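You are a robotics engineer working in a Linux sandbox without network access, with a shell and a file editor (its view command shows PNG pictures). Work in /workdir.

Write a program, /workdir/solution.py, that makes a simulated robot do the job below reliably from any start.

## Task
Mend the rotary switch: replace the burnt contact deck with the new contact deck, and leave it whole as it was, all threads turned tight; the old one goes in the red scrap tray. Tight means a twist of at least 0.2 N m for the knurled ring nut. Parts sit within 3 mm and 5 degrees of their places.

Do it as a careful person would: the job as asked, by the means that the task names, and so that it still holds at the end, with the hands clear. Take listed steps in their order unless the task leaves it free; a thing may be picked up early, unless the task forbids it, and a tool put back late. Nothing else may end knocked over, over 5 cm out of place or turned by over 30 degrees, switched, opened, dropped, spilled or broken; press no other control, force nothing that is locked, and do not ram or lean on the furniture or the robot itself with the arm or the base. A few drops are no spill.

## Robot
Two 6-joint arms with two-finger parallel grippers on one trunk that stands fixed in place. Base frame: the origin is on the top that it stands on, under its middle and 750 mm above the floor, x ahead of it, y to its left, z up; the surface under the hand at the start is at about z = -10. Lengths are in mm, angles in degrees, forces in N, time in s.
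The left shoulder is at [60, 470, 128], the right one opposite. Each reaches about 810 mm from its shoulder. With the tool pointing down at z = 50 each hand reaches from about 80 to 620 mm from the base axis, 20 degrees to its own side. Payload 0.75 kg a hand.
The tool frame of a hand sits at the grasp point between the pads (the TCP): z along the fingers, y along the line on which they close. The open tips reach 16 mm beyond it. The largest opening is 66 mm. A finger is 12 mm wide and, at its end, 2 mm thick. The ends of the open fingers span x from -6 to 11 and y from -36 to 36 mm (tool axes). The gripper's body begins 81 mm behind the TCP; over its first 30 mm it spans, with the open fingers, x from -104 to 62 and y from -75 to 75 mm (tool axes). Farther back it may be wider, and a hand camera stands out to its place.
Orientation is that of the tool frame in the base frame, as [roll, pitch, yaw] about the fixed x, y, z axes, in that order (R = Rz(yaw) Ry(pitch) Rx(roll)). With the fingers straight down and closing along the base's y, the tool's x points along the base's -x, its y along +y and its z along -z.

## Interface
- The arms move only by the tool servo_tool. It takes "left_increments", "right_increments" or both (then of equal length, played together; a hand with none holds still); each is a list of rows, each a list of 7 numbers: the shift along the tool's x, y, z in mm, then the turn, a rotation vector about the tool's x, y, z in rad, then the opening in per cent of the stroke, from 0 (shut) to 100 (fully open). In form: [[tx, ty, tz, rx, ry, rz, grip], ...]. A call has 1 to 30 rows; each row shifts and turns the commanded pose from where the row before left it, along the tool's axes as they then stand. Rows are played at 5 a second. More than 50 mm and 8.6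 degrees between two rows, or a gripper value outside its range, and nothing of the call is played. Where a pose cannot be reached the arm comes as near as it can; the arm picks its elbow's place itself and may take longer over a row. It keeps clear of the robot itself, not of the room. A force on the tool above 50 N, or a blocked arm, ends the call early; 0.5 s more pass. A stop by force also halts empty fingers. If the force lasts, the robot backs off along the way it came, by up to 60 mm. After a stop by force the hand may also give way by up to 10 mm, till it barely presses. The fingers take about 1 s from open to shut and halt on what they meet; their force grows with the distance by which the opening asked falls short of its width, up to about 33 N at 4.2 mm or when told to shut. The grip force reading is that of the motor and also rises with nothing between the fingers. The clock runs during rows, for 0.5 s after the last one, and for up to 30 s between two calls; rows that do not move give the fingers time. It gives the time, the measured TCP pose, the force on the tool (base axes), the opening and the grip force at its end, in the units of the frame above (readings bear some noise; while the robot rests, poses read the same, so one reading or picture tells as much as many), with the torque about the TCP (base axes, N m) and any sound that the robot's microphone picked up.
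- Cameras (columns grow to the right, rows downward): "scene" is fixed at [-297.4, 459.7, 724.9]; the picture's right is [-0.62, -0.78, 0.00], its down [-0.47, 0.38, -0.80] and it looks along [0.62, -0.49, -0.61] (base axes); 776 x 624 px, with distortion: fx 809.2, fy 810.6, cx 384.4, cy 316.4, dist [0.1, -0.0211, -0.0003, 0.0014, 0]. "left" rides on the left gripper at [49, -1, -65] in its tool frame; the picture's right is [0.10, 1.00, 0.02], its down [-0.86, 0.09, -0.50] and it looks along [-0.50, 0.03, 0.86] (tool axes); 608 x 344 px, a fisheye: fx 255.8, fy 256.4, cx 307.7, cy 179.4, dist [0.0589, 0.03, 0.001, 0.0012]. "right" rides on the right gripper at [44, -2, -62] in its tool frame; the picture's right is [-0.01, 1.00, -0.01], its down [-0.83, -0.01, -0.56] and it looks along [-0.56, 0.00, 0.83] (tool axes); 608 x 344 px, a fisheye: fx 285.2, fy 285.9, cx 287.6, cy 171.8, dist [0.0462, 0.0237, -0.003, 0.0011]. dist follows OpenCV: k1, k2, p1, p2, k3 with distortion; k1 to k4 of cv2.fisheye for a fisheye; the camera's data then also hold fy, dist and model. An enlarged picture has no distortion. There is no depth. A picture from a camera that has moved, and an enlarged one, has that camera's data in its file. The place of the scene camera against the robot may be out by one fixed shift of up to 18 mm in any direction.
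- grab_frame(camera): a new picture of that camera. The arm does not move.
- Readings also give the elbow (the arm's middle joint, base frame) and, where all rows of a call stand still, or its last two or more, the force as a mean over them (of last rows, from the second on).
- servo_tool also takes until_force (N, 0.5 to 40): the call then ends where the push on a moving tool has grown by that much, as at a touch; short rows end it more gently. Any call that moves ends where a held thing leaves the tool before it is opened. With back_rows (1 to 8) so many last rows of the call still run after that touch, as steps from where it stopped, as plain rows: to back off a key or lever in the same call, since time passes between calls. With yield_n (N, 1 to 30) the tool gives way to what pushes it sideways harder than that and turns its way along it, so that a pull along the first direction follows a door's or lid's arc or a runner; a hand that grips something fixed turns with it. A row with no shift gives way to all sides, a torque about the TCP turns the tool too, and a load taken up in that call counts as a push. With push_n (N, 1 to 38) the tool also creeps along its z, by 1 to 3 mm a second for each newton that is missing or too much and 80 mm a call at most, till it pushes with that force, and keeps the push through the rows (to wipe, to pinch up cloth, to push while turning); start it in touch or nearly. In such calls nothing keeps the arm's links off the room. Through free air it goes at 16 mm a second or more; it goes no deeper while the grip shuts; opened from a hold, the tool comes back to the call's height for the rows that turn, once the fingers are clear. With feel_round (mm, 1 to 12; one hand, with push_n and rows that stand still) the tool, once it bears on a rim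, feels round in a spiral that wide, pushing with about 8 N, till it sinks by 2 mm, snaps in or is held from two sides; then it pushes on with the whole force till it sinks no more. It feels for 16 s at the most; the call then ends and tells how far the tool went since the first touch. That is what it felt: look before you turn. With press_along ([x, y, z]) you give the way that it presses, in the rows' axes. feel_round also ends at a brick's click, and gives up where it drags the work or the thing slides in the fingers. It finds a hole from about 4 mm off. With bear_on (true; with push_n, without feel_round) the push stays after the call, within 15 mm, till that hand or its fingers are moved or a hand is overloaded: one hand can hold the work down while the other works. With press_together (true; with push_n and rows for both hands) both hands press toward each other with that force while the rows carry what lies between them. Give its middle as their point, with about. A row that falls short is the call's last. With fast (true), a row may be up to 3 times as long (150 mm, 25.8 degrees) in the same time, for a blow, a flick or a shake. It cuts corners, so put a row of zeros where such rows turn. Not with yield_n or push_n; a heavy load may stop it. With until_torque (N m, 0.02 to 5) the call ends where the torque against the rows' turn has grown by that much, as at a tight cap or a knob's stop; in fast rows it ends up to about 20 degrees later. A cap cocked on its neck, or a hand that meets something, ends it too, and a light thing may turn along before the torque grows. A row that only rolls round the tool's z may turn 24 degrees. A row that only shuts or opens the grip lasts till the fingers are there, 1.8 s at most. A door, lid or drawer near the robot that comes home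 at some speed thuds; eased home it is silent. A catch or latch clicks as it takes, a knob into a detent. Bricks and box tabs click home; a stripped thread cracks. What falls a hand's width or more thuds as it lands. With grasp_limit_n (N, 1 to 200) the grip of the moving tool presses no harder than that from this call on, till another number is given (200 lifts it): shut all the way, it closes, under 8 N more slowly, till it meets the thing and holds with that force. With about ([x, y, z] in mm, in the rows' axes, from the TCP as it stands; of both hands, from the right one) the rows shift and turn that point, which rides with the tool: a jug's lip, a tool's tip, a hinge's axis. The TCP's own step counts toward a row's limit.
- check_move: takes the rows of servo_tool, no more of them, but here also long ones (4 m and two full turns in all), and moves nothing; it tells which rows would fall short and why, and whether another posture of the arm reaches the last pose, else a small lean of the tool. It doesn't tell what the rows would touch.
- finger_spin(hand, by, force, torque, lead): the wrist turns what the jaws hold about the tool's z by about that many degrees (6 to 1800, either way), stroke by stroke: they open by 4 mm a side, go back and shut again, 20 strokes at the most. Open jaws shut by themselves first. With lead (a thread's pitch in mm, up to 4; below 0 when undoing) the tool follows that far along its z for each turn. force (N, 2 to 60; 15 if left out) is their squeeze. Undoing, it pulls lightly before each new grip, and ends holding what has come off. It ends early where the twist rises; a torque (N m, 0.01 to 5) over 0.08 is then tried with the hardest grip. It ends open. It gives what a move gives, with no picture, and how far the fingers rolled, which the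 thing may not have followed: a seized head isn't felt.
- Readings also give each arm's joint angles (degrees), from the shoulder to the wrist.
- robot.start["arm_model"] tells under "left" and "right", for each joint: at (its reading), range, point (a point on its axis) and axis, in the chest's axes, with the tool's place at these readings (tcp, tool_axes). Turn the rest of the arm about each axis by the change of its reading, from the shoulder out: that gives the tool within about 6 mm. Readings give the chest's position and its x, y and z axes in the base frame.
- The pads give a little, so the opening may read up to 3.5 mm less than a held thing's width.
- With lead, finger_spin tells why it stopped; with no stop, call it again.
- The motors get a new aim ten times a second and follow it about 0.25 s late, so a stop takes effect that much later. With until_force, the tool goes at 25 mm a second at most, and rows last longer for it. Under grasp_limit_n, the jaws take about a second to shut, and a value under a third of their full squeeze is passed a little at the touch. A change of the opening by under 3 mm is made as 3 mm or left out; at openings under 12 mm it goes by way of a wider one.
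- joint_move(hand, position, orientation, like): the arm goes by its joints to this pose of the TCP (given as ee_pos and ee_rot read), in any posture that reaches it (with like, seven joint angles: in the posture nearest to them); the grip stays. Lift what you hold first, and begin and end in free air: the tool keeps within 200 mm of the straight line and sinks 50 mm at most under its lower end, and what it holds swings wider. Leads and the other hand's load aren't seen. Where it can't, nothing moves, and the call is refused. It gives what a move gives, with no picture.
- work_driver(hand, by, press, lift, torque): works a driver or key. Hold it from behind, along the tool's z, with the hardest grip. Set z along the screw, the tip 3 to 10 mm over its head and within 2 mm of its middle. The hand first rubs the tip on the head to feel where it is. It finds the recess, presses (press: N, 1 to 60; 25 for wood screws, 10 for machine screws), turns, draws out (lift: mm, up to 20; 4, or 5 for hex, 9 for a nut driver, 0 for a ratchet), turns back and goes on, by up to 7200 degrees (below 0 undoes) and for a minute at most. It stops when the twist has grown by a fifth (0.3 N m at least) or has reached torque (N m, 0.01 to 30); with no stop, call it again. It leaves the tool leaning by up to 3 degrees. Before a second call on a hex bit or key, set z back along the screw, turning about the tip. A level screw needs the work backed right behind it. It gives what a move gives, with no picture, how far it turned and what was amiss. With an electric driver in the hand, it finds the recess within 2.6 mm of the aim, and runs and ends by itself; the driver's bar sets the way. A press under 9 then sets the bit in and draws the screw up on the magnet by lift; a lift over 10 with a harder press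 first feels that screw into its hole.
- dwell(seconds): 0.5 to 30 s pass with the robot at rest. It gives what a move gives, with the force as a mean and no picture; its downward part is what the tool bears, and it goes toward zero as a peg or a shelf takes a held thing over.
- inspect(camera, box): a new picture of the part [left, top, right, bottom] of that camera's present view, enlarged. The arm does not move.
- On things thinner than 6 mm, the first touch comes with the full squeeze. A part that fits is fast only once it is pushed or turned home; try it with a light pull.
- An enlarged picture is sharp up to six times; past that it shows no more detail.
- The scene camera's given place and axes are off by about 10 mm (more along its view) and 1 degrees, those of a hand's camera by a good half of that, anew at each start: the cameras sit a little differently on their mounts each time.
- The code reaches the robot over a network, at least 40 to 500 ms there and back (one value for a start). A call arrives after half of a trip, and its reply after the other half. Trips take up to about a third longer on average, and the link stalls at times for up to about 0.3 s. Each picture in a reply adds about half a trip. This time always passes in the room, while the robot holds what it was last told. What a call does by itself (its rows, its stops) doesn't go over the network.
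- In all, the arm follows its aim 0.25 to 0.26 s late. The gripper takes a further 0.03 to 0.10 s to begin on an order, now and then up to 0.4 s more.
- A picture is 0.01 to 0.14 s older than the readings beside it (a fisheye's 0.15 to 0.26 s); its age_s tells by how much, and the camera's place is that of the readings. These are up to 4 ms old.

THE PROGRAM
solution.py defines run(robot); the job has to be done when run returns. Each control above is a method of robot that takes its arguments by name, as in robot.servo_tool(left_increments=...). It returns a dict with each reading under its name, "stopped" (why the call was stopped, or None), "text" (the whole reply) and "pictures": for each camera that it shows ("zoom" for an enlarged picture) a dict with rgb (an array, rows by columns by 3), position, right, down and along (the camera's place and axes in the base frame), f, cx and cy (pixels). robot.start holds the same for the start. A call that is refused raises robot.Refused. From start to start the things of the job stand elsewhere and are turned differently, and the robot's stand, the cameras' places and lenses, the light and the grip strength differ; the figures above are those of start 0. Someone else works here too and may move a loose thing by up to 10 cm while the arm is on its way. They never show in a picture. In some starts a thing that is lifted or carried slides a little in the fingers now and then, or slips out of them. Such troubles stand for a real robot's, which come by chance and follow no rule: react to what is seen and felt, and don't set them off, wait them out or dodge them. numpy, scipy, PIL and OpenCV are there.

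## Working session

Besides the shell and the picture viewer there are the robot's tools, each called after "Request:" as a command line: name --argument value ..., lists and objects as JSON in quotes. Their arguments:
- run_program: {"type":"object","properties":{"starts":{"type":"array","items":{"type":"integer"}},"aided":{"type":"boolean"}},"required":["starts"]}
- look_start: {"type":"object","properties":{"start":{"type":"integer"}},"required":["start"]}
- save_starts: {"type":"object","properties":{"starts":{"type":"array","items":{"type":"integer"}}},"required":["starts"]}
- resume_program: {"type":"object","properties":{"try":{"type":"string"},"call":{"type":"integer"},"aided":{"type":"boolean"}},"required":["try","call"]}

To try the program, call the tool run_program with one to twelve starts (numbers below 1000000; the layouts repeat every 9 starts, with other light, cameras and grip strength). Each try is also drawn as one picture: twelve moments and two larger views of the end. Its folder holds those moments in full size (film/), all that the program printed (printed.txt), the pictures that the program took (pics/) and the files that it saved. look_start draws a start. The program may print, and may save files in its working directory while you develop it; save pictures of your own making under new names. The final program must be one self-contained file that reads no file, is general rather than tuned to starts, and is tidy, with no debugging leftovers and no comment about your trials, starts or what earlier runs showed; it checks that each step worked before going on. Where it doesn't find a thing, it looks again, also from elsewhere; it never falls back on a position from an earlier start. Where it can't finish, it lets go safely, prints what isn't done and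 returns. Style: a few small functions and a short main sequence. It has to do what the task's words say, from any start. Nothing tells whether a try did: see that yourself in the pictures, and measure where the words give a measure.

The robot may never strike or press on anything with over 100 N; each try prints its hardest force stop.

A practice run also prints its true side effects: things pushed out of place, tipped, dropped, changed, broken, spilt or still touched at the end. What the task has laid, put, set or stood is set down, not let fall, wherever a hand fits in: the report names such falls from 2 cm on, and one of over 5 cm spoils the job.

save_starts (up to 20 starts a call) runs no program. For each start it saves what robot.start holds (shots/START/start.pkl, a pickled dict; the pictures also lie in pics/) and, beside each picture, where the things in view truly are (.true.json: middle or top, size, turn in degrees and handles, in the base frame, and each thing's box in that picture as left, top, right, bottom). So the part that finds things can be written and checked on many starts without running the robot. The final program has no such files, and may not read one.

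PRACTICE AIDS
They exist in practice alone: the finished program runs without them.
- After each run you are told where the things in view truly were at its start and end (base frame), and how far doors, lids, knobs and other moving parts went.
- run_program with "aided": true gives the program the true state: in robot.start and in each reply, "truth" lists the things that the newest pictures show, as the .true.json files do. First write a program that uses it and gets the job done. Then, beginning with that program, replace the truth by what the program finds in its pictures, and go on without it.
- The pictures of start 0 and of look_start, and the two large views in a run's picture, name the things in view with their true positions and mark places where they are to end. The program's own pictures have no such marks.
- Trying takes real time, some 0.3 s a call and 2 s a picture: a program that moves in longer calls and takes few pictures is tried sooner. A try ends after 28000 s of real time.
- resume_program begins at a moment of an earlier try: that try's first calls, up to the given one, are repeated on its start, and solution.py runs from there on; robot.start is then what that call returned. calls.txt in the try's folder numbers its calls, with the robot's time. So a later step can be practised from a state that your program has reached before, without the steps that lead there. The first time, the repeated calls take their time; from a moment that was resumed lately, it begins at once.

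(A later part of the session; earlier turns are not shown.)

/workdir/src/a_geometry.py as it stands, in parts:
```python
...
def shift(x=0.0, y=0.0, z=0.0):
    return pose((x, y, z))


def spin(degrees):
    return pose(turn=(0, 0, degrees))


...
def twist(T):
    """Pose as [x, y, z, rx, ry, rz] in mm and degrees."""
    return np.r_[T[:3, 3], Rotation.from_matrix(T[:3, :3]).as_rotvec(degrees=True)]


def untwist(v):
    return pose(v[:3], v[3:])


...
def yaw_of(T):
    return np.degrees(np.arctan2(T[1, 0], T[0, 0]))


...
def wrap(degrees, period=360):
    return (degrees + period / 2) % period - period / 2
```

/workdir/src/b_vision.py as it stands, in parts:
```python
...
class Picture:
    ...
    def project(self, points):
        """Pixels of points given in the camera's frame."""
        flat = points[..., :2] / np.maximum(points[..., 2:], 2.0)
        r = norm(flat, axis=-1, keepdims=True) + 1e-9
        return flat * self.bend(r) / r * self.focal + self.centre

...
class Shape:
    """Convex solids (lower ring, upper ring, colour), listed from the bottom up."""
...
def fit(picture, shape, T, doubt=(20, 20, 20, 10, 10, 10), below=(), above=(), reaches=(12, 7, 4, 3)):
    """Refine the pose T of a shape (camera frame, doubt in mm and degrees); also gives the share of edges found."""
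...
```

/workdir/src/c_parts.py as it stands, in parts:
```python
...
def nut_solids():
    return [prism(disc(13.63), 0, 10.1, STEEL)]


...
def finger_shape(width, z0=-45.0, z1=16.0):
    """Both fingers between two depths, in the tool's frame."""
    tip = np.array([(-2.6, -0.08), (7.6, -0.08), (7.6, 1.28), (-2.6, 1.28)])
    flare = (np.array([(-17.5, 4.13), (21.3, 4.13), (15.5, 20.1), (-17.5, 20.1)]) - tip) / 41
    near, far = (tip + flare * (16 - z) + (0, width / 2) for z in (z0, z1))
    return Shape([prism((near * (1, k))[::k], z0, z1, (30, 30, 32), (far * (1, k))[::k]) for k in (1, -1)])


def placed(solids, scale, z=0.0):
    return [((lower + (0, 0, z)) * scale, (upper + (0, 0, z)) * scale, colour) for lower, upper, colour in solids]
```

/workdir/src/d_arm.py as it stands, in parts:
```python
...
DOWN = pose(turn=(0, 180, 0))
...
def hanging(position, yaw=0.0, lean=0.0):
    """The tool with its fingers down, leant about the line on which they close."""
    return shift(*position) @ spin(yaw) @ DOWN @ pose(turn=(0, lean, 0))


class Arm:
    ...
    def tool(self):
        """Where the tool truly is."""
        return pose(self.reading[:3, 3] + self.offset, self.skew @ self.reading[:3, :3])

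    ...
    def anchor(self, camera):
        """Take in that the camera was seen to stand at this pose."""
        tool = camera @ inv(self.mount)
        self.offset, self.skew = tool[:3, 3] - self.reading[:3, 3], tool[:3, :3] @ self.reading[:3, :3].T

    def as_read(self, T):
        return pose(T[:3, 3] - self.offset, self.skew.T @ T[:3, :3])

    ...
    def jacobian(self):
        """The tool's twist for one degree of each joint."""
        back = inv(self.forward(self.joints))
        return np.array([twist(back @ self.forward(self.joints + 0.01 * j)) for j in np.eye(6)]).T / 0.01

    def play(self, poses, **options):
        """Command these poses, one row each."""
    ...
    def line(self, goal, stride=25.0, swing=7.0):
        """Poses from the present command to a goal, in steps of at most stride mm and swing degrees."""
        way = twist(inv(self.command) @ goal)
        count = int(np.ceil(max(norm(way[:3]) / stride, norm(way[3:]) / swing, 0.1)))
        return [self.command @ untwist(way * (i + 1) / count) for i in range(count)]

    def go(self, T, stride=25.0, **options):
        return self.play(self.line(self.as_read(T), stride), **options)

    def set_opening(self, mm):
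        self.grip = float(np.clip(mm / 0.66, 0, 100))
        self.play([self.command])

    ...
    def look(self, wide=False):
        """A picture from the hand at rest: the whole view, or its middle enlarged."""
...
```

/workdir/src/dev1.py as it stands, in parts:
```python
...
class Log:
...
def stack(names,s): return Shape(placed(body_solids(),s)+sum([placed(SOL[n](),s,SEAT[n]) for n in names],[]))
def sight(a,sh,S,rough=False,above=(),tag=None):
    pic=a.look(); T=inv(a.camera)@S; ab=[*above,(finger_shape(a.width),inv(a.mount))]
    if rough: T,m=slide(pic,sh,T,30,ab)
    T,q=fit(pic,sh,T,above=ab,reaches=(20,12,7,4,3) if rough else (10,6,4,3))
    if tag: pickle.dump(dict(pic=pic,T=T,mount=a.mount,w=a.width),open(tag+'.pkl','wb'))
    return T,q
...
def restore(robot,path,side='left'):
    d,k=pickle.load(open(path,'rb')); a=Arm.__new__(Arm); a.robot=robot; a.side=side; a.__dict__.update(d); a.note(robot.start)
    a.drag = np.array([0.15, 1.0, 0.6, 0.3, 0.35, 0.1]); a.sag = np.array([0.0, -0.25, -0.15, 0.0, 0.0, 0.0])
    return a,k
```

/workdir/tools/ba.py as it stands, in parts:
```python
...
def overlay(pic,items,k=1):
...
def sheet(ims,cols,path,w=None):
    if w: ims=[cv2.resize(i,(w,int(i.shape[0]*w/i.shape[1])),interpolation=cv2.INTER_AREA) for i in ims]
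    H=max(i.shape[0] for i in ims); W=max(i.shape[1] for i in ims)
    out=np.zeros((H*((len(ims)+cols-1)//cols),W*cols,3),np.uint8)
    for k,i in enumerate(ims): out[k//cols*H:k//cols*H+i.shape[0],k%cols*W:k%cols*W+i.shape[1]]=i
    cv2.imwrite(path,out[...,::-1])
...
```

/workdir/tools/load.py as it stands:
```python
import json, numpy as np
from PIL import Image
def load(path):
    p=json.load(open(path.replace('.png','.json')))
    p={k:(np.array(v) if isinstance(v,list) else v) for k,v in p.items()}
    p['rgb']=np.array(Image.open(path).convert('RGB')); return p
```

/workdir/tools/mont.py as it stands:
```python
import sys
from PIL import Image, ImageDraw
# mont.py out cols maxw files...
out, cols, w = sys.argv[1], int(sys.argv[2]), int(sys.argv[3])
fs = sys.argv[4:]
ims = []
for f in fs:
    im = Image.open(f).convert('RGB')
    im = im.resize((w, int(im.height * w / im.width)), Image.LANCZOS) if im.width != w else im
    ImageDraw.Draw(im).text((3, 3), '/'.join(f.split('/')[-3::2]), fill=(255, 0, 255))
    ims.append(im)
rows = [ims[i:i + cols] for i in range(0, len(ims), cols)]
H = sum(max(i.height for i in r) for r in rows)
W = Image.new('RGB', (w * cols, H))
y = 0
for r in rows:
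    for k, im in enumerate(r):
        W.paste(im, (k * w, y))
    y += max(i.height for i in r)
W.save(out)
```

View /tmp/m.png

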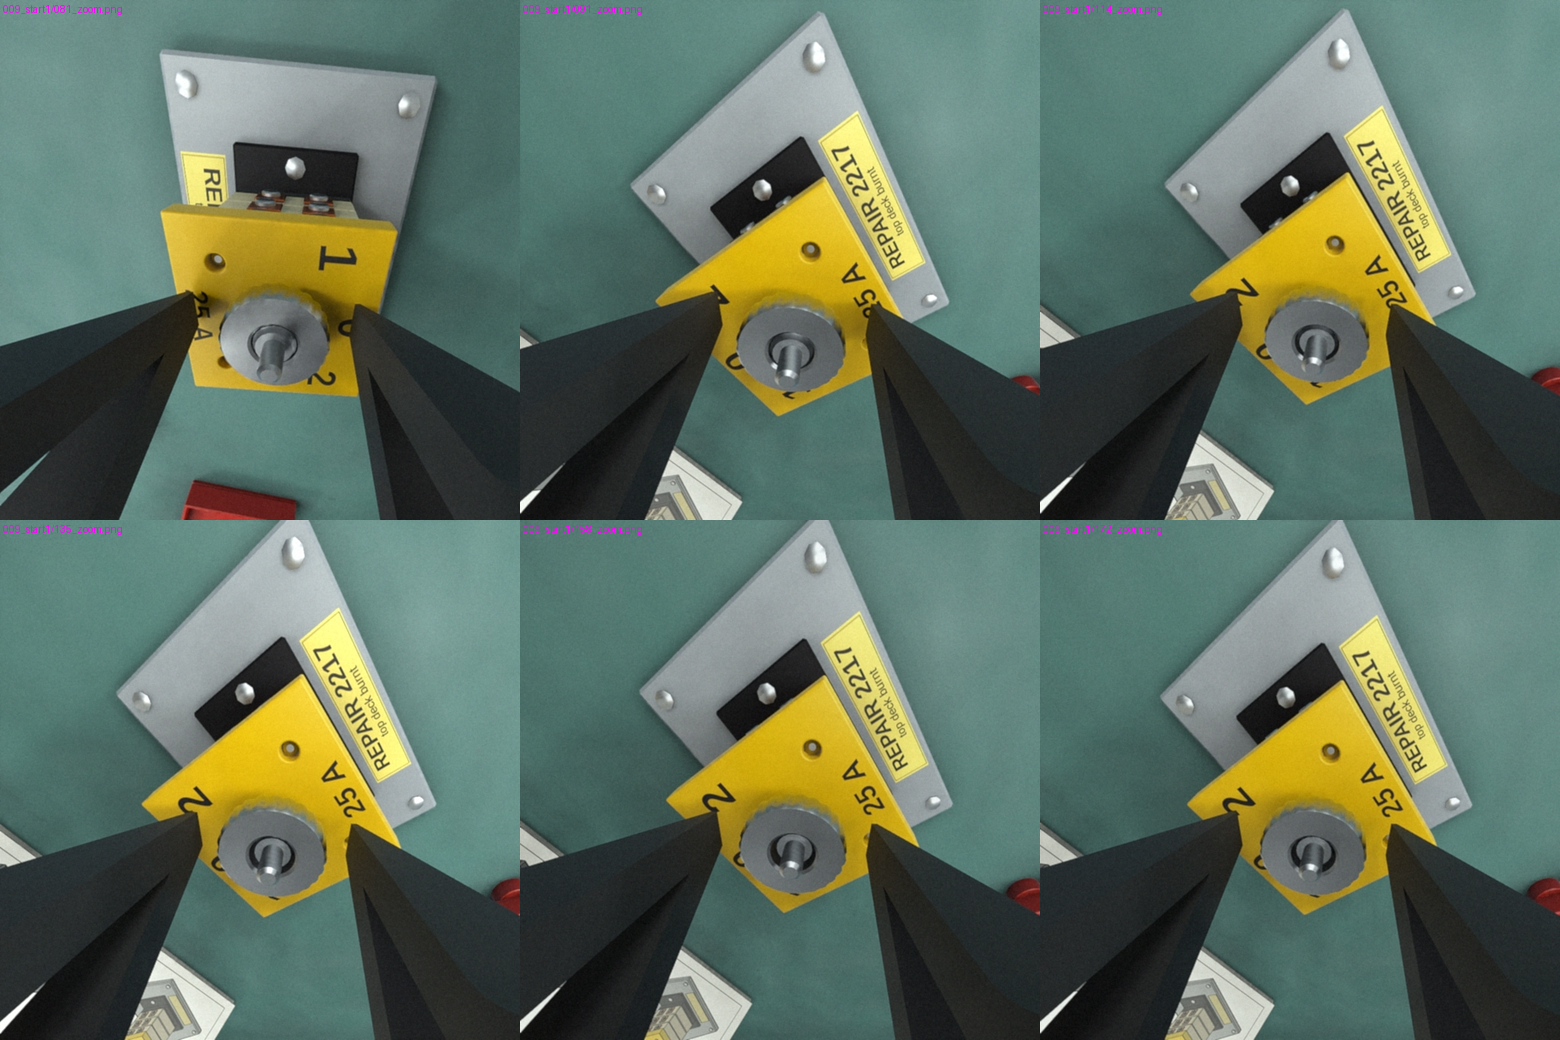

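```bash
cd /workdir; mkdir -p data/nut1; cp runs/009_start1/s*.pkl data/nut1/; cat > /tmp/t.py <<'E'
import sys; sys.path[:0]=['/workdir/src','/workdir/tools']
from dev1 import *
from ba import *
s=.993
ims=[]
for i in range(9):
    d=pickle.load(open(f'/workdir/data/nut1/s{i}.pkl','rb')); pic,T=d['pic'],d['T']
    ab=[(finger_shape(d['w']),inv(d['mount']))]
    sh=Shape(placed(nut_solids(),s)); st=stack(['burnt','plate'],s)
    N,q=fit(pic,sh,T@shift(z=73*s),(.5,.5,5,.5,.5,.01),below=[(st,T)],above=ab)
    print(i,twist(inv(T)@N),q)
    im=overlay(pic,[(st,T),(sh,N),*ab],2); c=(pic.project(N[:3,3])*2).astype(int); 
    ims.append(cv2.resize(pic.rgb,None,fx=2,fy=2,interpolation=cv2.INTER_CUBIC)[c[1]-200:c[1]+200,c[0]-200:c[0]+200])
sheet(ims,3,'/tmp/m.png')
E
python3 /tmp/t.py
```

```text
0 [-0.13 -0.04 73.37 -0.03 -0.01  0.  ] 0.3697478991596639
1 [-0.    0.06 74.01 -0.01 -0.01 -0.  ] 0.3524590163934426
2 [-0.04  0.02 74.63 -0.01 -0.01  0.  ] 0.358974358974359
3 [-0.03  0.03 75.27 -0.01 -0.02 -0.  ] 0.4051724137931034
4 [-0.1   0.17 75.53 -0.04 -0.05 -0.  ] 0.375
5 [-0.03  0.02 76.47 -0.   -0.01  0.  ] 0.4434782608695652
6 [-0.07  0.1  76.44 -0.   -0.03 -0.  ] 0.371900826446281
7 [-0.39  0.1  76.03 -0.11 -0.14 -0.  ] 0.4369747899159664
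8 [-0.42  0.21 75.96 -0.1  -0.16 -0.  ] 0.4745762711864407
```

View /tmp/m.png

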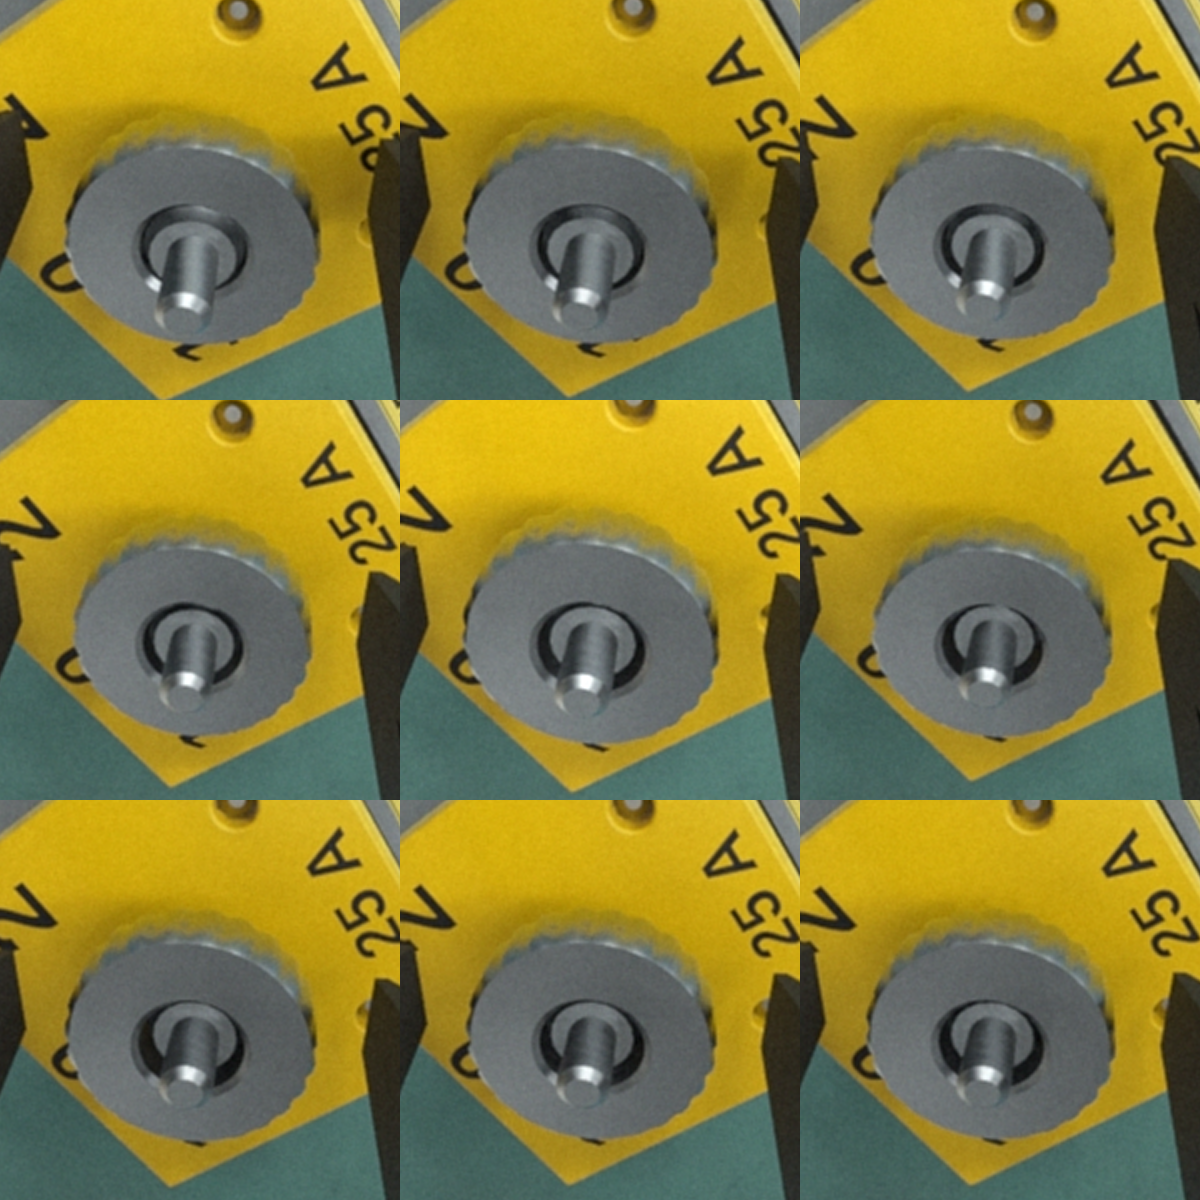

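```bash
cd /workdir
cat >> src/dev1.py <<'E'
class Dev:
    def __init__(d,robot,a,S,s): d.robot,d.a,d.S,d.s=robot,a,S,s
    def at(d,z,yaw=90,x=0,y=0): return d.S@hanging([x,y,z],yaw)
    def see(d,names,rough=False,**k):
        a,S=d.a,d.S
        T,q=sight(a,stack(names,d.s),S,rough,**k); old=a.tool; a.anchor(S@inv(T)); print('see',round(q,2),twist(inv(old)@a.tool),'tool',(inv(S)@a.tool)[:3,3],(inv(S)@a.tool)[:2,2]*57.3)
    def roll(d,deg,**k):
        a=d.a; n=int(np.ceil(abs(deg)/23+1e-3)); return a.play([a.command@spin(deg*(i+1)/n) for i in range(n)],**k)
    def yaw(d): return yaw_of(inv(d.S)@d.a.tool@DOWN)
    def reach(d,T,**k):
        d.robot.loud=False; d.a.reach(T,**k); d.robot.loud=True
    def glide(d,T,stride=5,**k):
        a=d.a; goal=a.as_read(T); J=a.jacobian(); e=np.linalg.solve(J,twist(inv(a.reading)@goal)); way=np.sign(e)*(np.abs(e)>.15)
        c=untwist(J@(a.sag+a.drag*way)); old=a.command; a.command=a.reading@c; rows=[a.command]+a.line(goal@c,stride); a.command=old
        r=a.play(rows,**k); print('glide',twist(inv(a.reading)@goal),'tool',(inv(d.S)@a.tool)[:3,3]); return r
    def save(d,n): save(n,d.a,S=d.S,s=d.s)
E
cat > solution.py <<'E'
import sys; sys.path.insert(0,'/workdir/src')
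from dev1 import *
def run(robot):
    robot=Log(robot); a,k=restore(robot,'/workdir/runs/009_start1/s8.state'); S,s=k['S'],k['s']; d=Dev(robot,a,S,s)
    d.roll(wrap(d.yaw()-90)); print(a.joints)
    d.reach(d.at(93.5)); d.see(['burnt','plate']); d.reach(d.at(93.5))
    a.set_opening(0); d.see(['burnt','plate'],tag='n0')
    d.glide(d.at(105)); d.see(['burnt','plate'],tag='n1')
    d.glide(d.at(130)); d.see(['burnt','plate'],tag='n2')
    def park(x,y,z,yaw):
        a.go(hanging([x,y,130],yaw)); d.glide(hanging([x,y,z+15],yaw),15); d.glide(hanging([x,y,z-3],yaw),3); 
        pic=a.look(); a.set_opening(66); d.glide(hanging([x,y,z+30],yaw),10); a.look(); a.go(hanging([x,y,140],yaw))
    park(290,250,-6+17.5,0)
    a.go(d.at(135)); d.see(['burnt','plate'],True,tag='p0')
    a.go(d.at(135,y=15)); d.see(['burnt','plate'],tag='p1')
    a.go(d.at(135,0)); d.see(['burnt','plate'],tag='p2')
    a.go(d.at(125)); d.glide(d.at(100)); d.see(['burnt','plate'],tag='p3'); d.reach(d.at(95)); d.glide(d.at(79)); d.see(['burnt','plate'],tag='p4')
    d.save('plate')
    a.set_opening(0); d.see(['burnt','plate'],tag='p5')
    d.glide(d.at(92)); a.look()
    d.glide(d.at(130)); a.look()
    park(200,310,-6+15.5,0)
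    a.go(d.at(135)); d.see(['burnt'],True,tag='b0')
    a.go(d.at(135,y=-25)); d.see(['burnt'],tag='b1')
    a.go(d.at(125,0)); d.see(['burnt'],tag='b2')
    d.glide(d.at(90,0)); d.see(['burnt'],tag='b3'); d.reach(d.at(85,0)); d.glide(d.at(67,0)); d.see(['burnt'],tag='b4')
    d.save('burnt')
    a.set_opening(0); d.see(['burnt'],tag='b5')
    d.glide(d.at(85,0)); a.look()
    d.glide(d.at(130,0)); a.look()
    park(280,330,-6+18.5,-84)
    a.go(d.at(135,0)); d.see([],True,tag='e0')
    d.glide(d.at(100,0)); d.see([],tag='e1')
    a.go(d.at(135,0)); a.go(d.at(135,90,y=-25)); d.see([],tag='e2')
    a.go(d.at(100,90,y=-25)); d.see([],tag='e3')
    a.go(d.at(100,90,y=-50)); d.see([],tag='e4')
    a.go(d.at(140,90,y=-30))
    d.save('empty')
E
```

```text
(no output)
```

Request:
resume_program --try "009_start1" --call 143 --aided true

```text
start 1: the program ran to its end; ended at 344 s after 126 calls; force stops 0; side effects: none; picture: runs/010_start1/film.png
truly, at the start (base frame, mm): new contact deck middle [185.0, -53.0, 2.0], turned -48.0 degrees; scale plate middle [296.0, 90.0, 61.0], turned -84.0 degrees; knurled ring nut middle [296.0, 90.0, 72.0], turned -5.0 degrees; pointer knob middle [297.0, 90.0, 90.0], turned -84.0 degrees; burnt contact deck middle [296.0, 90.0, 50.0], turned -84.0 degrees; red scrap tray top [277.0, -198.0, -2.0], turned -100.0 degrees; red scrap tray middle [277.0, -198.0, 6.0], turned -100.0 degrees; switch leaflet middle [552.0, 61.0, 122.0], turned -89.0 degrees
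truly, at the end (base frame, mm): new contact deck middle [185.0, -53.0, 2.0], turned -48.0 degrees; scale plate middle [202.0, 309.0, -2.0], turned -91.0 degrees; knurled ring nut middle [289.0, 249.0, -1.0], turned -115.0 degrees; pointer knob middle [217.0, 228.0, 7.0], turned -91.0 degrees; burnt contact deck middle [278.0, 327.0, 2.0], turned -85.0 degrees; red scrap tray top [277.0, -198.0, -2.0], turned -100.0 degrees; red scrap tray middle [277.0, -198.0, 6.0], turned -100.0 degrees; switch leaflet middle [552.0, 61.0, 122.0], turned -89.0 degrees
0.19 -0.49 -0.39 -0.3  -0.15  0.11] tool [-0.36 -0.03 67.04] [-0.1   0.27]
  #94 servo t301.8 [293.0, 84.6, 79.1] [-176.7, 1.4, 100.2] F [-1.7, 4.7, -9.0] Mz -0.11 w 43.8 33.4
glide [-0.64 -0.71 -2.81 -0.42 -0.7  -0.29] tool [-0.61  0.5  82.14]
  #97 servo t306.3 [294.8, 82.2, 127.8] [-177.1, 1.9, 100.1] F [-0.6, 0.2, -9.2] Mz -0.01 w 43.8 32.9
glide [ 2.14 -1.85  0.86 -0.03 -0.21 -0.42] tool [  1.97   2.04 130.84]
  #100 servo t310.6 [278.4, 321.8, 132.6] [-176.6, 2.5, 100.7] F [8.9, -7.3, 0.0] Mz 0.0 w 43.8 33.0
  #101 servo t312.9 [278.6, 321.6, 31.4] [-176.7, 2.4, 100.3] F [2.3, 0.4, 5.9] Mz -0.01 w 43.8 32.9
glide [ 2.71 -1.53  0.91 -0.42  0.3  -0.25] tool [-237.81   10.95   34.44]
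  #102 servo t315.2 [277.2, 322.8, 14.6] [-176.8, 2.3, 100.2] F [2.1, -1.8, 11.4] Mz 0.01 w 43.8 33.0
glide [ 1.32 -0.3   2.1  -0.33  0.2  -0.34] tool [-239.15    9.68   17.64]
  #105 servo t317.9 [275.7, 323.0, 12.9] [-176.9, 2.5, 100.3] F [-2.4, -0.2, 12.1] Mz 0.02 w 64.4 0.1
  #106 servo t319.6 [280.0, 320.7, 49.1] [-177.3, 3.2, 100.0] F [-0.5, 0.7, -9.6] Mz 0.08 w 65.8 0.2
glide [ 3.99 -2.65  3.55  0.16  1.09 -0.58] tool [-236.77   12.25   52.14]
  #109 servo t322.7 [275.4, 324.9, 137.6] [-176.1, 2.2, 100.4] F [-0.6, -0.3, -8.0] Mz 0.01 w 65.8 0.3
  #110 servo t325.4 [292.3, 87.1, 136.4] [-177.0, 2.7, 100.7] F [-8.9, 13.9, -4.5] Mz -0.01 w 65.8 0.1
see 0.9 [-1.87  0.7   0.16  0.23  0.83 -0.62] tool [ -0.17   0.94 139.2 ] [-0.21 -0.24]
  #113 servo t329.5 [292.7, 85.2, 98.2] [-177.2, 2.7, 100.5] F [1.6, -2.1, 5.9] Mz 0.01 w 65.8 0.0
glide [ 0.76 -0.85  1.1  -0.14 -0.22  0.55] tool [  0.64   0.96 101.1 ]
see 0.85 [ 0.33 -0.36  0.22  0.04  0.01  0.32] tool [ 0.03  0.83 99.98] [-0.26 -0.21]
  #116 servo t332.2 [291.7, 87.1, 120.0] [-176.8, 1.6, 100.2] F [0.1, -0.9, -7.0] Mz -0.04 w 65.8 0.0
  #117 servo t335.5 [270.2, 83.6, 125.5] [-178.0, -3.1, -170.2] F [7.6, -12.3, -0.3] Mz -0.09 w 65.8 0.1
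see 0.91 [-0.44 -0.57 -0.03  0.01  0.93 -0.13] tool [  0.11 -21.6  128.2 ] [-1.05 -1.43]
  #120 servo t338.2 [269.4, 84.4, 102.3] [-176.8, -1.8, -170.1] F [4.4, -4.9, 4.1] Mz 0.0 w 65.8 0.0
see 0.86 [-0.15 -0.05  0.16 -0.09  0.06  0.17] tool [ -0.6  -21.98 104.44] [ 0.26 -0.2 ]
  #123 servo t340.9 [244.4, 81.6, 91.5] [-177.9, -2.2, -170.0] F [7.9, -14.4, -0.1] Mz -0.01 w 65.8 0.0
see 0.84 [-0.28  0.07 -0.58  0.1   0.21  0.07] tool [ -1.66 -47.53  94.42] [-0.84 -0.7 ]
  #126 servo t343.6 [259.7, 84.6, 127.4] [-178.2, -1.9, -169.4] F [-1.0, 1.5, -7.1] Mz 0.09 w 65.8 0.0
SAVED empty 126
```

```bash
cd /workdir; mkdir -p data/tear1; cp runs/010_start1/*.pkl runs/010_start1/pics/* data/tear1/; head -95 runs/010_start1/printed.txt | cut -c1-170; ls runs/010_start1/pics/*.png | wc -l; python3 tools/mont.py /tmp/m.png 6 330 runs/010_start1/pics/*.png
```

```text
  #1 servo t187.2 [291.1, 85.8, 93.9] [-177.9, -1.1, -168.7] F [2.5, -2.9, 0.5] Mz -0.01 w 39.7 0.1
[58.2 20.  88.6  1.9 69.8 68.8]
reach 7 [ 0.17  0.41  0.28 -0.15 -0.16  0.09]
see 0.96 [ 1.72 -0.21 -0.53 -0.79 -1.06  0.08] tool [ 0.6  -1.52 94.33] [-0.65  0.9 ]
reach 1 [-0.02  0.37  0.31  0.05  0.09  0.05]
  #12 servo t197.2 [293.0, 86.3, 90.9] [-176.9, -2.1, -169.7] F [7.9, -14.3, 1.6] Mz -0.01 w 25.8 32.3
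see 0.97 [-0.03  0.22  0.23 -0.04  0.03  0.02] tool [-0.24  0.28 93.4 ] [ 0.01 -0.23]
  #15 servo t200.3 [295.4, 84.9, 101.3] [-177.0, -1.7, -169.9] F [-0.1, 0.8, -8.6] Mz -0.01 w 24.9 33.3
glide [ 2.45  1.51 -1.21  0.1   0.16 -0.18] tool [  1.4    2.52 103.8 ]
see 0.94 [ 0.05 -0.04 -0.25  0.03 -0.   -0.11] tool [  1.44   2.48 104.15] [-0.07  0.16]
  #18 servo t204.0 [294.8, 85.1, 126.9] [-177.0, -1.7, -169.8] F [0.6, 0.3, -8.3] Mz 0.01 w 24.9 33.1
glide [ 1.82  1.3  -0.37  0.06  0.17  0.03] tool [  1.18   1.9  129.65]
see 0.94 [-0.19 -0.32  0.12 -0.07 -0.03 -0.16] tool [  1.61   2.18 130.03] [-0.13  0.2 ]
  #21 servo t207.7 [286.0, 244.5, 131.0] [-176.9, -1.9, -175.9] F [8.8, -9.2, 1.4] Mz -0.01 w 24.9 32.8
  #22 servo t210.1 [288.1, 243.4, 30.4] [-176.3, -1.7, -176.0] F [0.7, -3.2, 5.8] Mz -0.04 w 24.9 33.3
glide [ 1.3   3.1   0.37 -0.38 -0.15  0.01] tool [-156.63   11.97   33.03]
  #23 servo t212.4 [288.5, 245.0, 13.3] [-176.3, -1.5, -176.2] F [2.3, -3.9, 10.2] Mz -0.04 w 24.9 32.9
glide [ 1.8   1.59  1.37 -0.37  0.04 -0.2 ] tool [-158.18   12.54   15.93]
  #26 servo t215.4 [288.3, 242.7, 12.9] [-176.1, -1.1, -176.2] F [1.9, -3.9, 6.7] Mz 0.01 w 65.2 0.0
  #27 servo t217.2 [289.5, 244.0, 47.7] [-175.8, -1.0, -176.2] F [-1.4, 0.0, -9.1] Mz 0.05 w 65.5 0.1
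glide [ 2.72  2.76  2.68 -0.88  0.54 -0.24] tool [-157.08   13.43   50.33]
  #30 servo t220.2 [287.2, 247.2, 135.9] [-177.0, -2.5, -176.0] F [0.6, -0.9, -9.1] Mz 0.05 w 65.5 0.0
  #31 servo t222.3 [292.8, 90.2, 135.9] [-176.3, -1.5, -170.1] F [-7.4, 13.2, -3.3] Mz 0.0 w 65.5 0.1
see 0.98 [-0.06 -0.02 -0.02  0.01 -0.1  -0.03] tool [ -2.54   0.86 138.45] [0.56 0.48]
  #34 servo t224.9 [306.9, 90.5, 136.3] [-176.3, -1.5, -170.2] F [-10.1, 11.5, -4.6] Mz 0.01 w 65.5 0.1
see 0.99 [ 0.06 -0.45 -0.19 -0.02  0.16 -0.1 ] tool [ -2.28  15.2  139.25] [0.44 0.11]
  #37 servo t229.8 [296.0, 86.8, 130.9] [-178.0, 2.9, 100.7] F [6.8, -9.3, 4.2] Mz 0.04 w 65.5 0.1
see 0.9 [ 2.09  1.14  0.41 -0.69 -0.56  0.03] tool [ -1.45   4.04 133.34] [0.32 0.54]
  #40 servo t234.7 [293.3, 84.8, 129.8] [-177.0, -2.0, -170.5] F [1.2, -2.2, 5.9] Mz -0.07 w 65.5 0.0
  #41 servo t237.0 [292.3, 84.2, 97.8] [-177.5, -2.5, -170.1] F [2.6, -2.7, 5.9] Mz -0.05 w 65.5 0.2
glide [0.57 0.55 0.24 0.1  0.01 0.04] tool [  0.5    0.62 100.24]
see 0.98 [ 1.   -1.33 -0.36 -0.41  0.64  0.27] tool [  1.93  -0.4  100.5 ] [-0.51 -0.63]
reach 2 [-0.14  0.25  0.09 -0.11 -0.12  0.04]
  #46 servo t242.4 [293.3, 85.0, 77.4] [-176.9, -1.9, -169.8] F [0.5, -2.4, 6.2] Mz 0.05 w 65.5 0.1
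glide [ 0.57  1.25  1.16 -0.11 -0.02  0.04] tool [ 1.14  0.69 80.2 ]
see 0.96 [ 0.46  0.2   0.15 -0.04  0.07  0.14] tool [ 0.95  0.33 79.96] [ 0.07 -0.09]
SAVED plate 48
  #49 servo t245.6 [293.4, 85.4, 76.9] [-177.0, -1.9, -169.8] F [2.3, -4.5, 6.6] Mz 0.04 w 52.5 32.7
see 0.96 [-0.01  0.74 -0.1   0.45 -0.09 -0.04] tool [-0.19  0.39 79.66] [0.42 0.01]
  #52 servo t248.7 [293.7, 85.6, 88.3] [-177.7, -2.0, -170.0] F [-2.7, 2.5, -10.3] Mz 0.02 w 52.5 33.2
glide [ 0.76 -0.34 -0.9   0.29 -0.1  -0.26] tool [-0.35  0.71 91.06]
  #55 servo t252.8 [295.5, 84.4, 128.9] [-177.5, -1.7, -169.8] F [-0.2, 0.8, -7.8] Mz -0.08 w 52.5 32.7
glide [ 2.24  1.27  1.67  0.08  0.21 -0.07] tool [  1.03   2.37 131.66]
  #58 servo t257.0 [201.2, 302.7, 135.0] [-176.9, -1.5, -175.6] F [4.5, -8.1, 0.8] Mz 0.11 w 52.5 32.6
  #59 servo t259.6 [200.6, 302.5, 30.1] [-176.8, -1.8, -175.6] F [2.8, 0.2, 6.9] Mz -0.09 w 52.5 33.1
glide [ 3.27  3.07  2.29 -0.44 -0.16  0.14] tool [-225.8   -69.21   32.86]
  #60 servo t261.9 [200.2, 303.3, 16.9] [-176.5, -1.1, -175.8] F [-2.8, 6.2, 30.2] Mz 0.01 w 52.5 33.1
glide [ 2.88  2.54  7.07 -0.73  0.53 -0.1 ] tool [-226.64  -69.53   19.66]
  #63 servo t264.6 [199.2, 304.6, 12.1] [-176.9, -1.4, -175.7] F [0.1, -1.5, 8.9] Mz -0.09 w 65.5 0.7
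  #64 servo t266.3 [201.1, 301.7, 48.1] [-175.9, -1.0, -176.1] F [0.0, 0.2, -9.2] Mz 0.06 w 65.5 0.0
glide [ 3.72  4.12  5.14 -1.33  0.61 -0.41] tool [-224.95  -68.8    50.86]
  #67 servo t269.4 [196.3, 306.9, 140.9] [-177.2, -2.1, -175.9] F [0.0, -1.5, -8.9] Mz 0.0 w 65.5 0.1
  #68 servo t272.1 [292.8, 88.5, 134.9] [-177.0, -1.9, -170.0] F [-7.2, 13.4, -4.3] Mz -0.06 w 65.5 0.2
see 0.89 [-0.9  -0.31 -0.04 -0.15  0.12 -0.28] tool [ -1.59   1.16 137.8 ] [ 0.26 -0.12]
  #71 servo t274.8 [268.6, 83.7, 125.5] [-178.4, -2.2, -170.0] F [9.0, -14.7, 1.8] Mz -0.05 w 65.5 0.0
see 0.82 [ 0.14  0.1   0.45  0.09 -0.32  0.05] tool [ -1.09 -23.78 127.75] [-1.15 -0.1 ]
  #74 servo t279.8 [290.8, 86.5, 126.9] [-178.1, 2.9, 100.3] F [-6.3, 9.9, -1.6] Mz 0.03 w 65.5 0.1
see 0.83 [ 0.88  1.04 -0.06 -0.28 -0.32 -0.16] tool [ -2.74   0.57 129.5 ] [0.67 0.38]
  #77 servo t283.9 [291.1, 83.7, 88.1] [-177.3, 2.5, 100.1] F [1.6, -2.9, 5.2] Mz -0.02 w 65.5 0.0
glide [ 0.59  0.34  0.46 -0.31  0.17  0.14] tool [ 0.59 -0.28 90.5 ]
see 0.81 [ 0.25 -0.85 -0.13 -0.21 -0.13  0.37] tool [ 0.36 -0.93 90.14] [ 0.3  -0.11]
reach 7 [-0.04  1.22  0.57 -0.39  0.02  0.18]
  #88 servo t294.7 [293.1, 84.1, 64.8] [-177.4, 2.1, 100.1] F [1.7, -2.5, 5.8] Mz 0.03 w 65.5 0.1
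glide [ 0.23 -0.88  0.37 -0.   -0.1  -0.21] tool [ 0.15  0.9  67.34]
see 0.78 [ 0.06  0.13 -0.1   0.02  0.06  0.11] tool [-0.01  1.05 67.34] [-0.16 -0.02]
SAVED burnt 90
  #91 servo t298.5 [292.5, 84.3, 64.0] [-177.4, 2.0, 100.1] F [-2.0, 0.5, 6.8] Mz 0.01 w 43.8 33.1
see 0.75 [ 0.19 -0.49 -0.39 -0.3  -0.15  0.11] tool [-0.36 -0.03 67.04] [-0.1   0.27]
  #94 servo t301.8 [293.0, 84.6, 79.1] [-176.7, 1.4, 100.2] F [-1.7, 4.7, -9.0] Mz -0.11 w 43.8 33.4
glide [-0.64 -0.71 -2.81 -0.42 -0.7  -0.29] tool [-0.61  0.5  82.14]
  #97 servo t306.3 [294.8, 82.2, 127.8] [-177.1, 1.9, 100.1] F [-0.6, 0.2, -9.2] Mz -0.01 w 43.8 32.9
glide [ 2.14 -1.85  0.86 -0.03 -0.21 -0.42] tool [  1.97   2.04 130.84]
  #100 servo t310.6 [278.4, 321.8, 132.6] [-176.6, 2.5, 100.7] F [8.9, -7.3, 0.0] Mz 0.0 w 43.8 33.0
  #101 servo t312.9 [278.6, 321.6, 31.4] [-176.7, 2.4, 100.3] F [2.3, 0.4, 5.9] Mz -0.01 w 43.8 32.9
glide [ 2.71 -1.53  0.91 -0.42  0.3  -0.25] tool [-237.81   10.95   34.44]
  #102 servo t315.2 [277.2, 322.8, 14.6] [-176.8, 2.3, 100.2] F [2.1, -1.8, 11.4] Mz 0.01 w 43.8 33.0
glide [ 1.32 -0.3   2.1  -0.33  0.2  -0.34] tool [-239.15    9.68   17.64]
  #105 servo t317.9 [275.7, 323.0, 12.9] [-176.9, 2.5, 100.3] F [-2.4, -0.2, 12.1] Mz 0.02 w 64.4 0.1
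  #106 servo t319.6 [280.0, 320.7, 49.1] [-177.3, 3.2, 100.0] F [-0.5, 0.7, -9.6] Mz 0.08 w 65.8 0.2
glide [ 3.99 -2.65  3.55  0.16  1.09 -0.58] tool [-236.77   12.25   52.14]
  #109 servo t322.7 [275.4, 324.9, 137.6] [-176.1, 2.2, 100.4] F [-0.6, -0.3, -8.0] Mz 0.01 w 65.8 0.3
  #110 servo t325.4 [292.3, 87.1, 136.4] [-177.0, 2.7, 100.7] F [-8.9, 13.9, -4.5] Mz -0.01 w 65.8 0.1
see 0.9 [-1.87  0.7   0.16  0.23  0.83 -0.62] tool [ -0.17   0.94 139.2 ] [-0.21 -0.24]
  #113 servo t329.5 [292.7, 85.2, 98.2] [-177.2, 2.7, 100.5] F [1.6, -2.1, 5.9] Mz 0.01 w 65.8 0.0
glide [ 0.76 -0.85  1.1  -0.14 -0.22  0.55] tool [  0.64   0.96 101.1 ]
see 0.85 [ 0.33 -0.36  0.22  0.04  0.01  0.32] tool [ 0.03  0.83 99.98] [-0.26 -0.21]
  #116 servo t332.2 [291.7, 87.1, 120.0] [-176.8, 1.6, 100.2] F [0.1, -0.9, -7.0] Mz -0.04 w 65.8 0.0
  #117 servo t335.5 [270.2, 83.6, 125.5] [-178.0, -3.1, -170.2] F [7.6, -12.3, -0.3] Mz -0.09 w 65.8 0.1
see 0.91 [-0.44 -0.57 -0.03  0.01  0.93 -0.13] tool [  0.11 -21.6  128.2 ] [-1.05 -1.43]
  #120 servo t338.2 [269.4, 84.4, 102.3] [-176.8, -1.8, -170.1] F [4.4, -4.9, 4.1] Mz 0.0 w 65.8 0.0
see 0.86 [-0.15 -0.05  0.16 -0.09  0.06  0.17] tool [ -0.6  -21.98 104.44] [ 0.26 -0.2 ]
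  #123 servo t340.9 [244.4, 81.6, 91.5] [-177.9, -2.2, -170.0] F [7.9, -14.4, -0.1] Mz -0.01 w 65.8 0.0
see 0.84 [-0.28  0.07 -0.58  0.1   0.21  0.07] tool [ -1.66 -47.53  94.42] [-0.84 -0.7 ]
  #126 servo t343.6 [259.7, 84.6, 127.4] [-178.2, -1.9, -169.4] F [-1.0, 1.5, -7.1] Mz 0.09 w 65.8 0.0
SAVED empty 126
32
```

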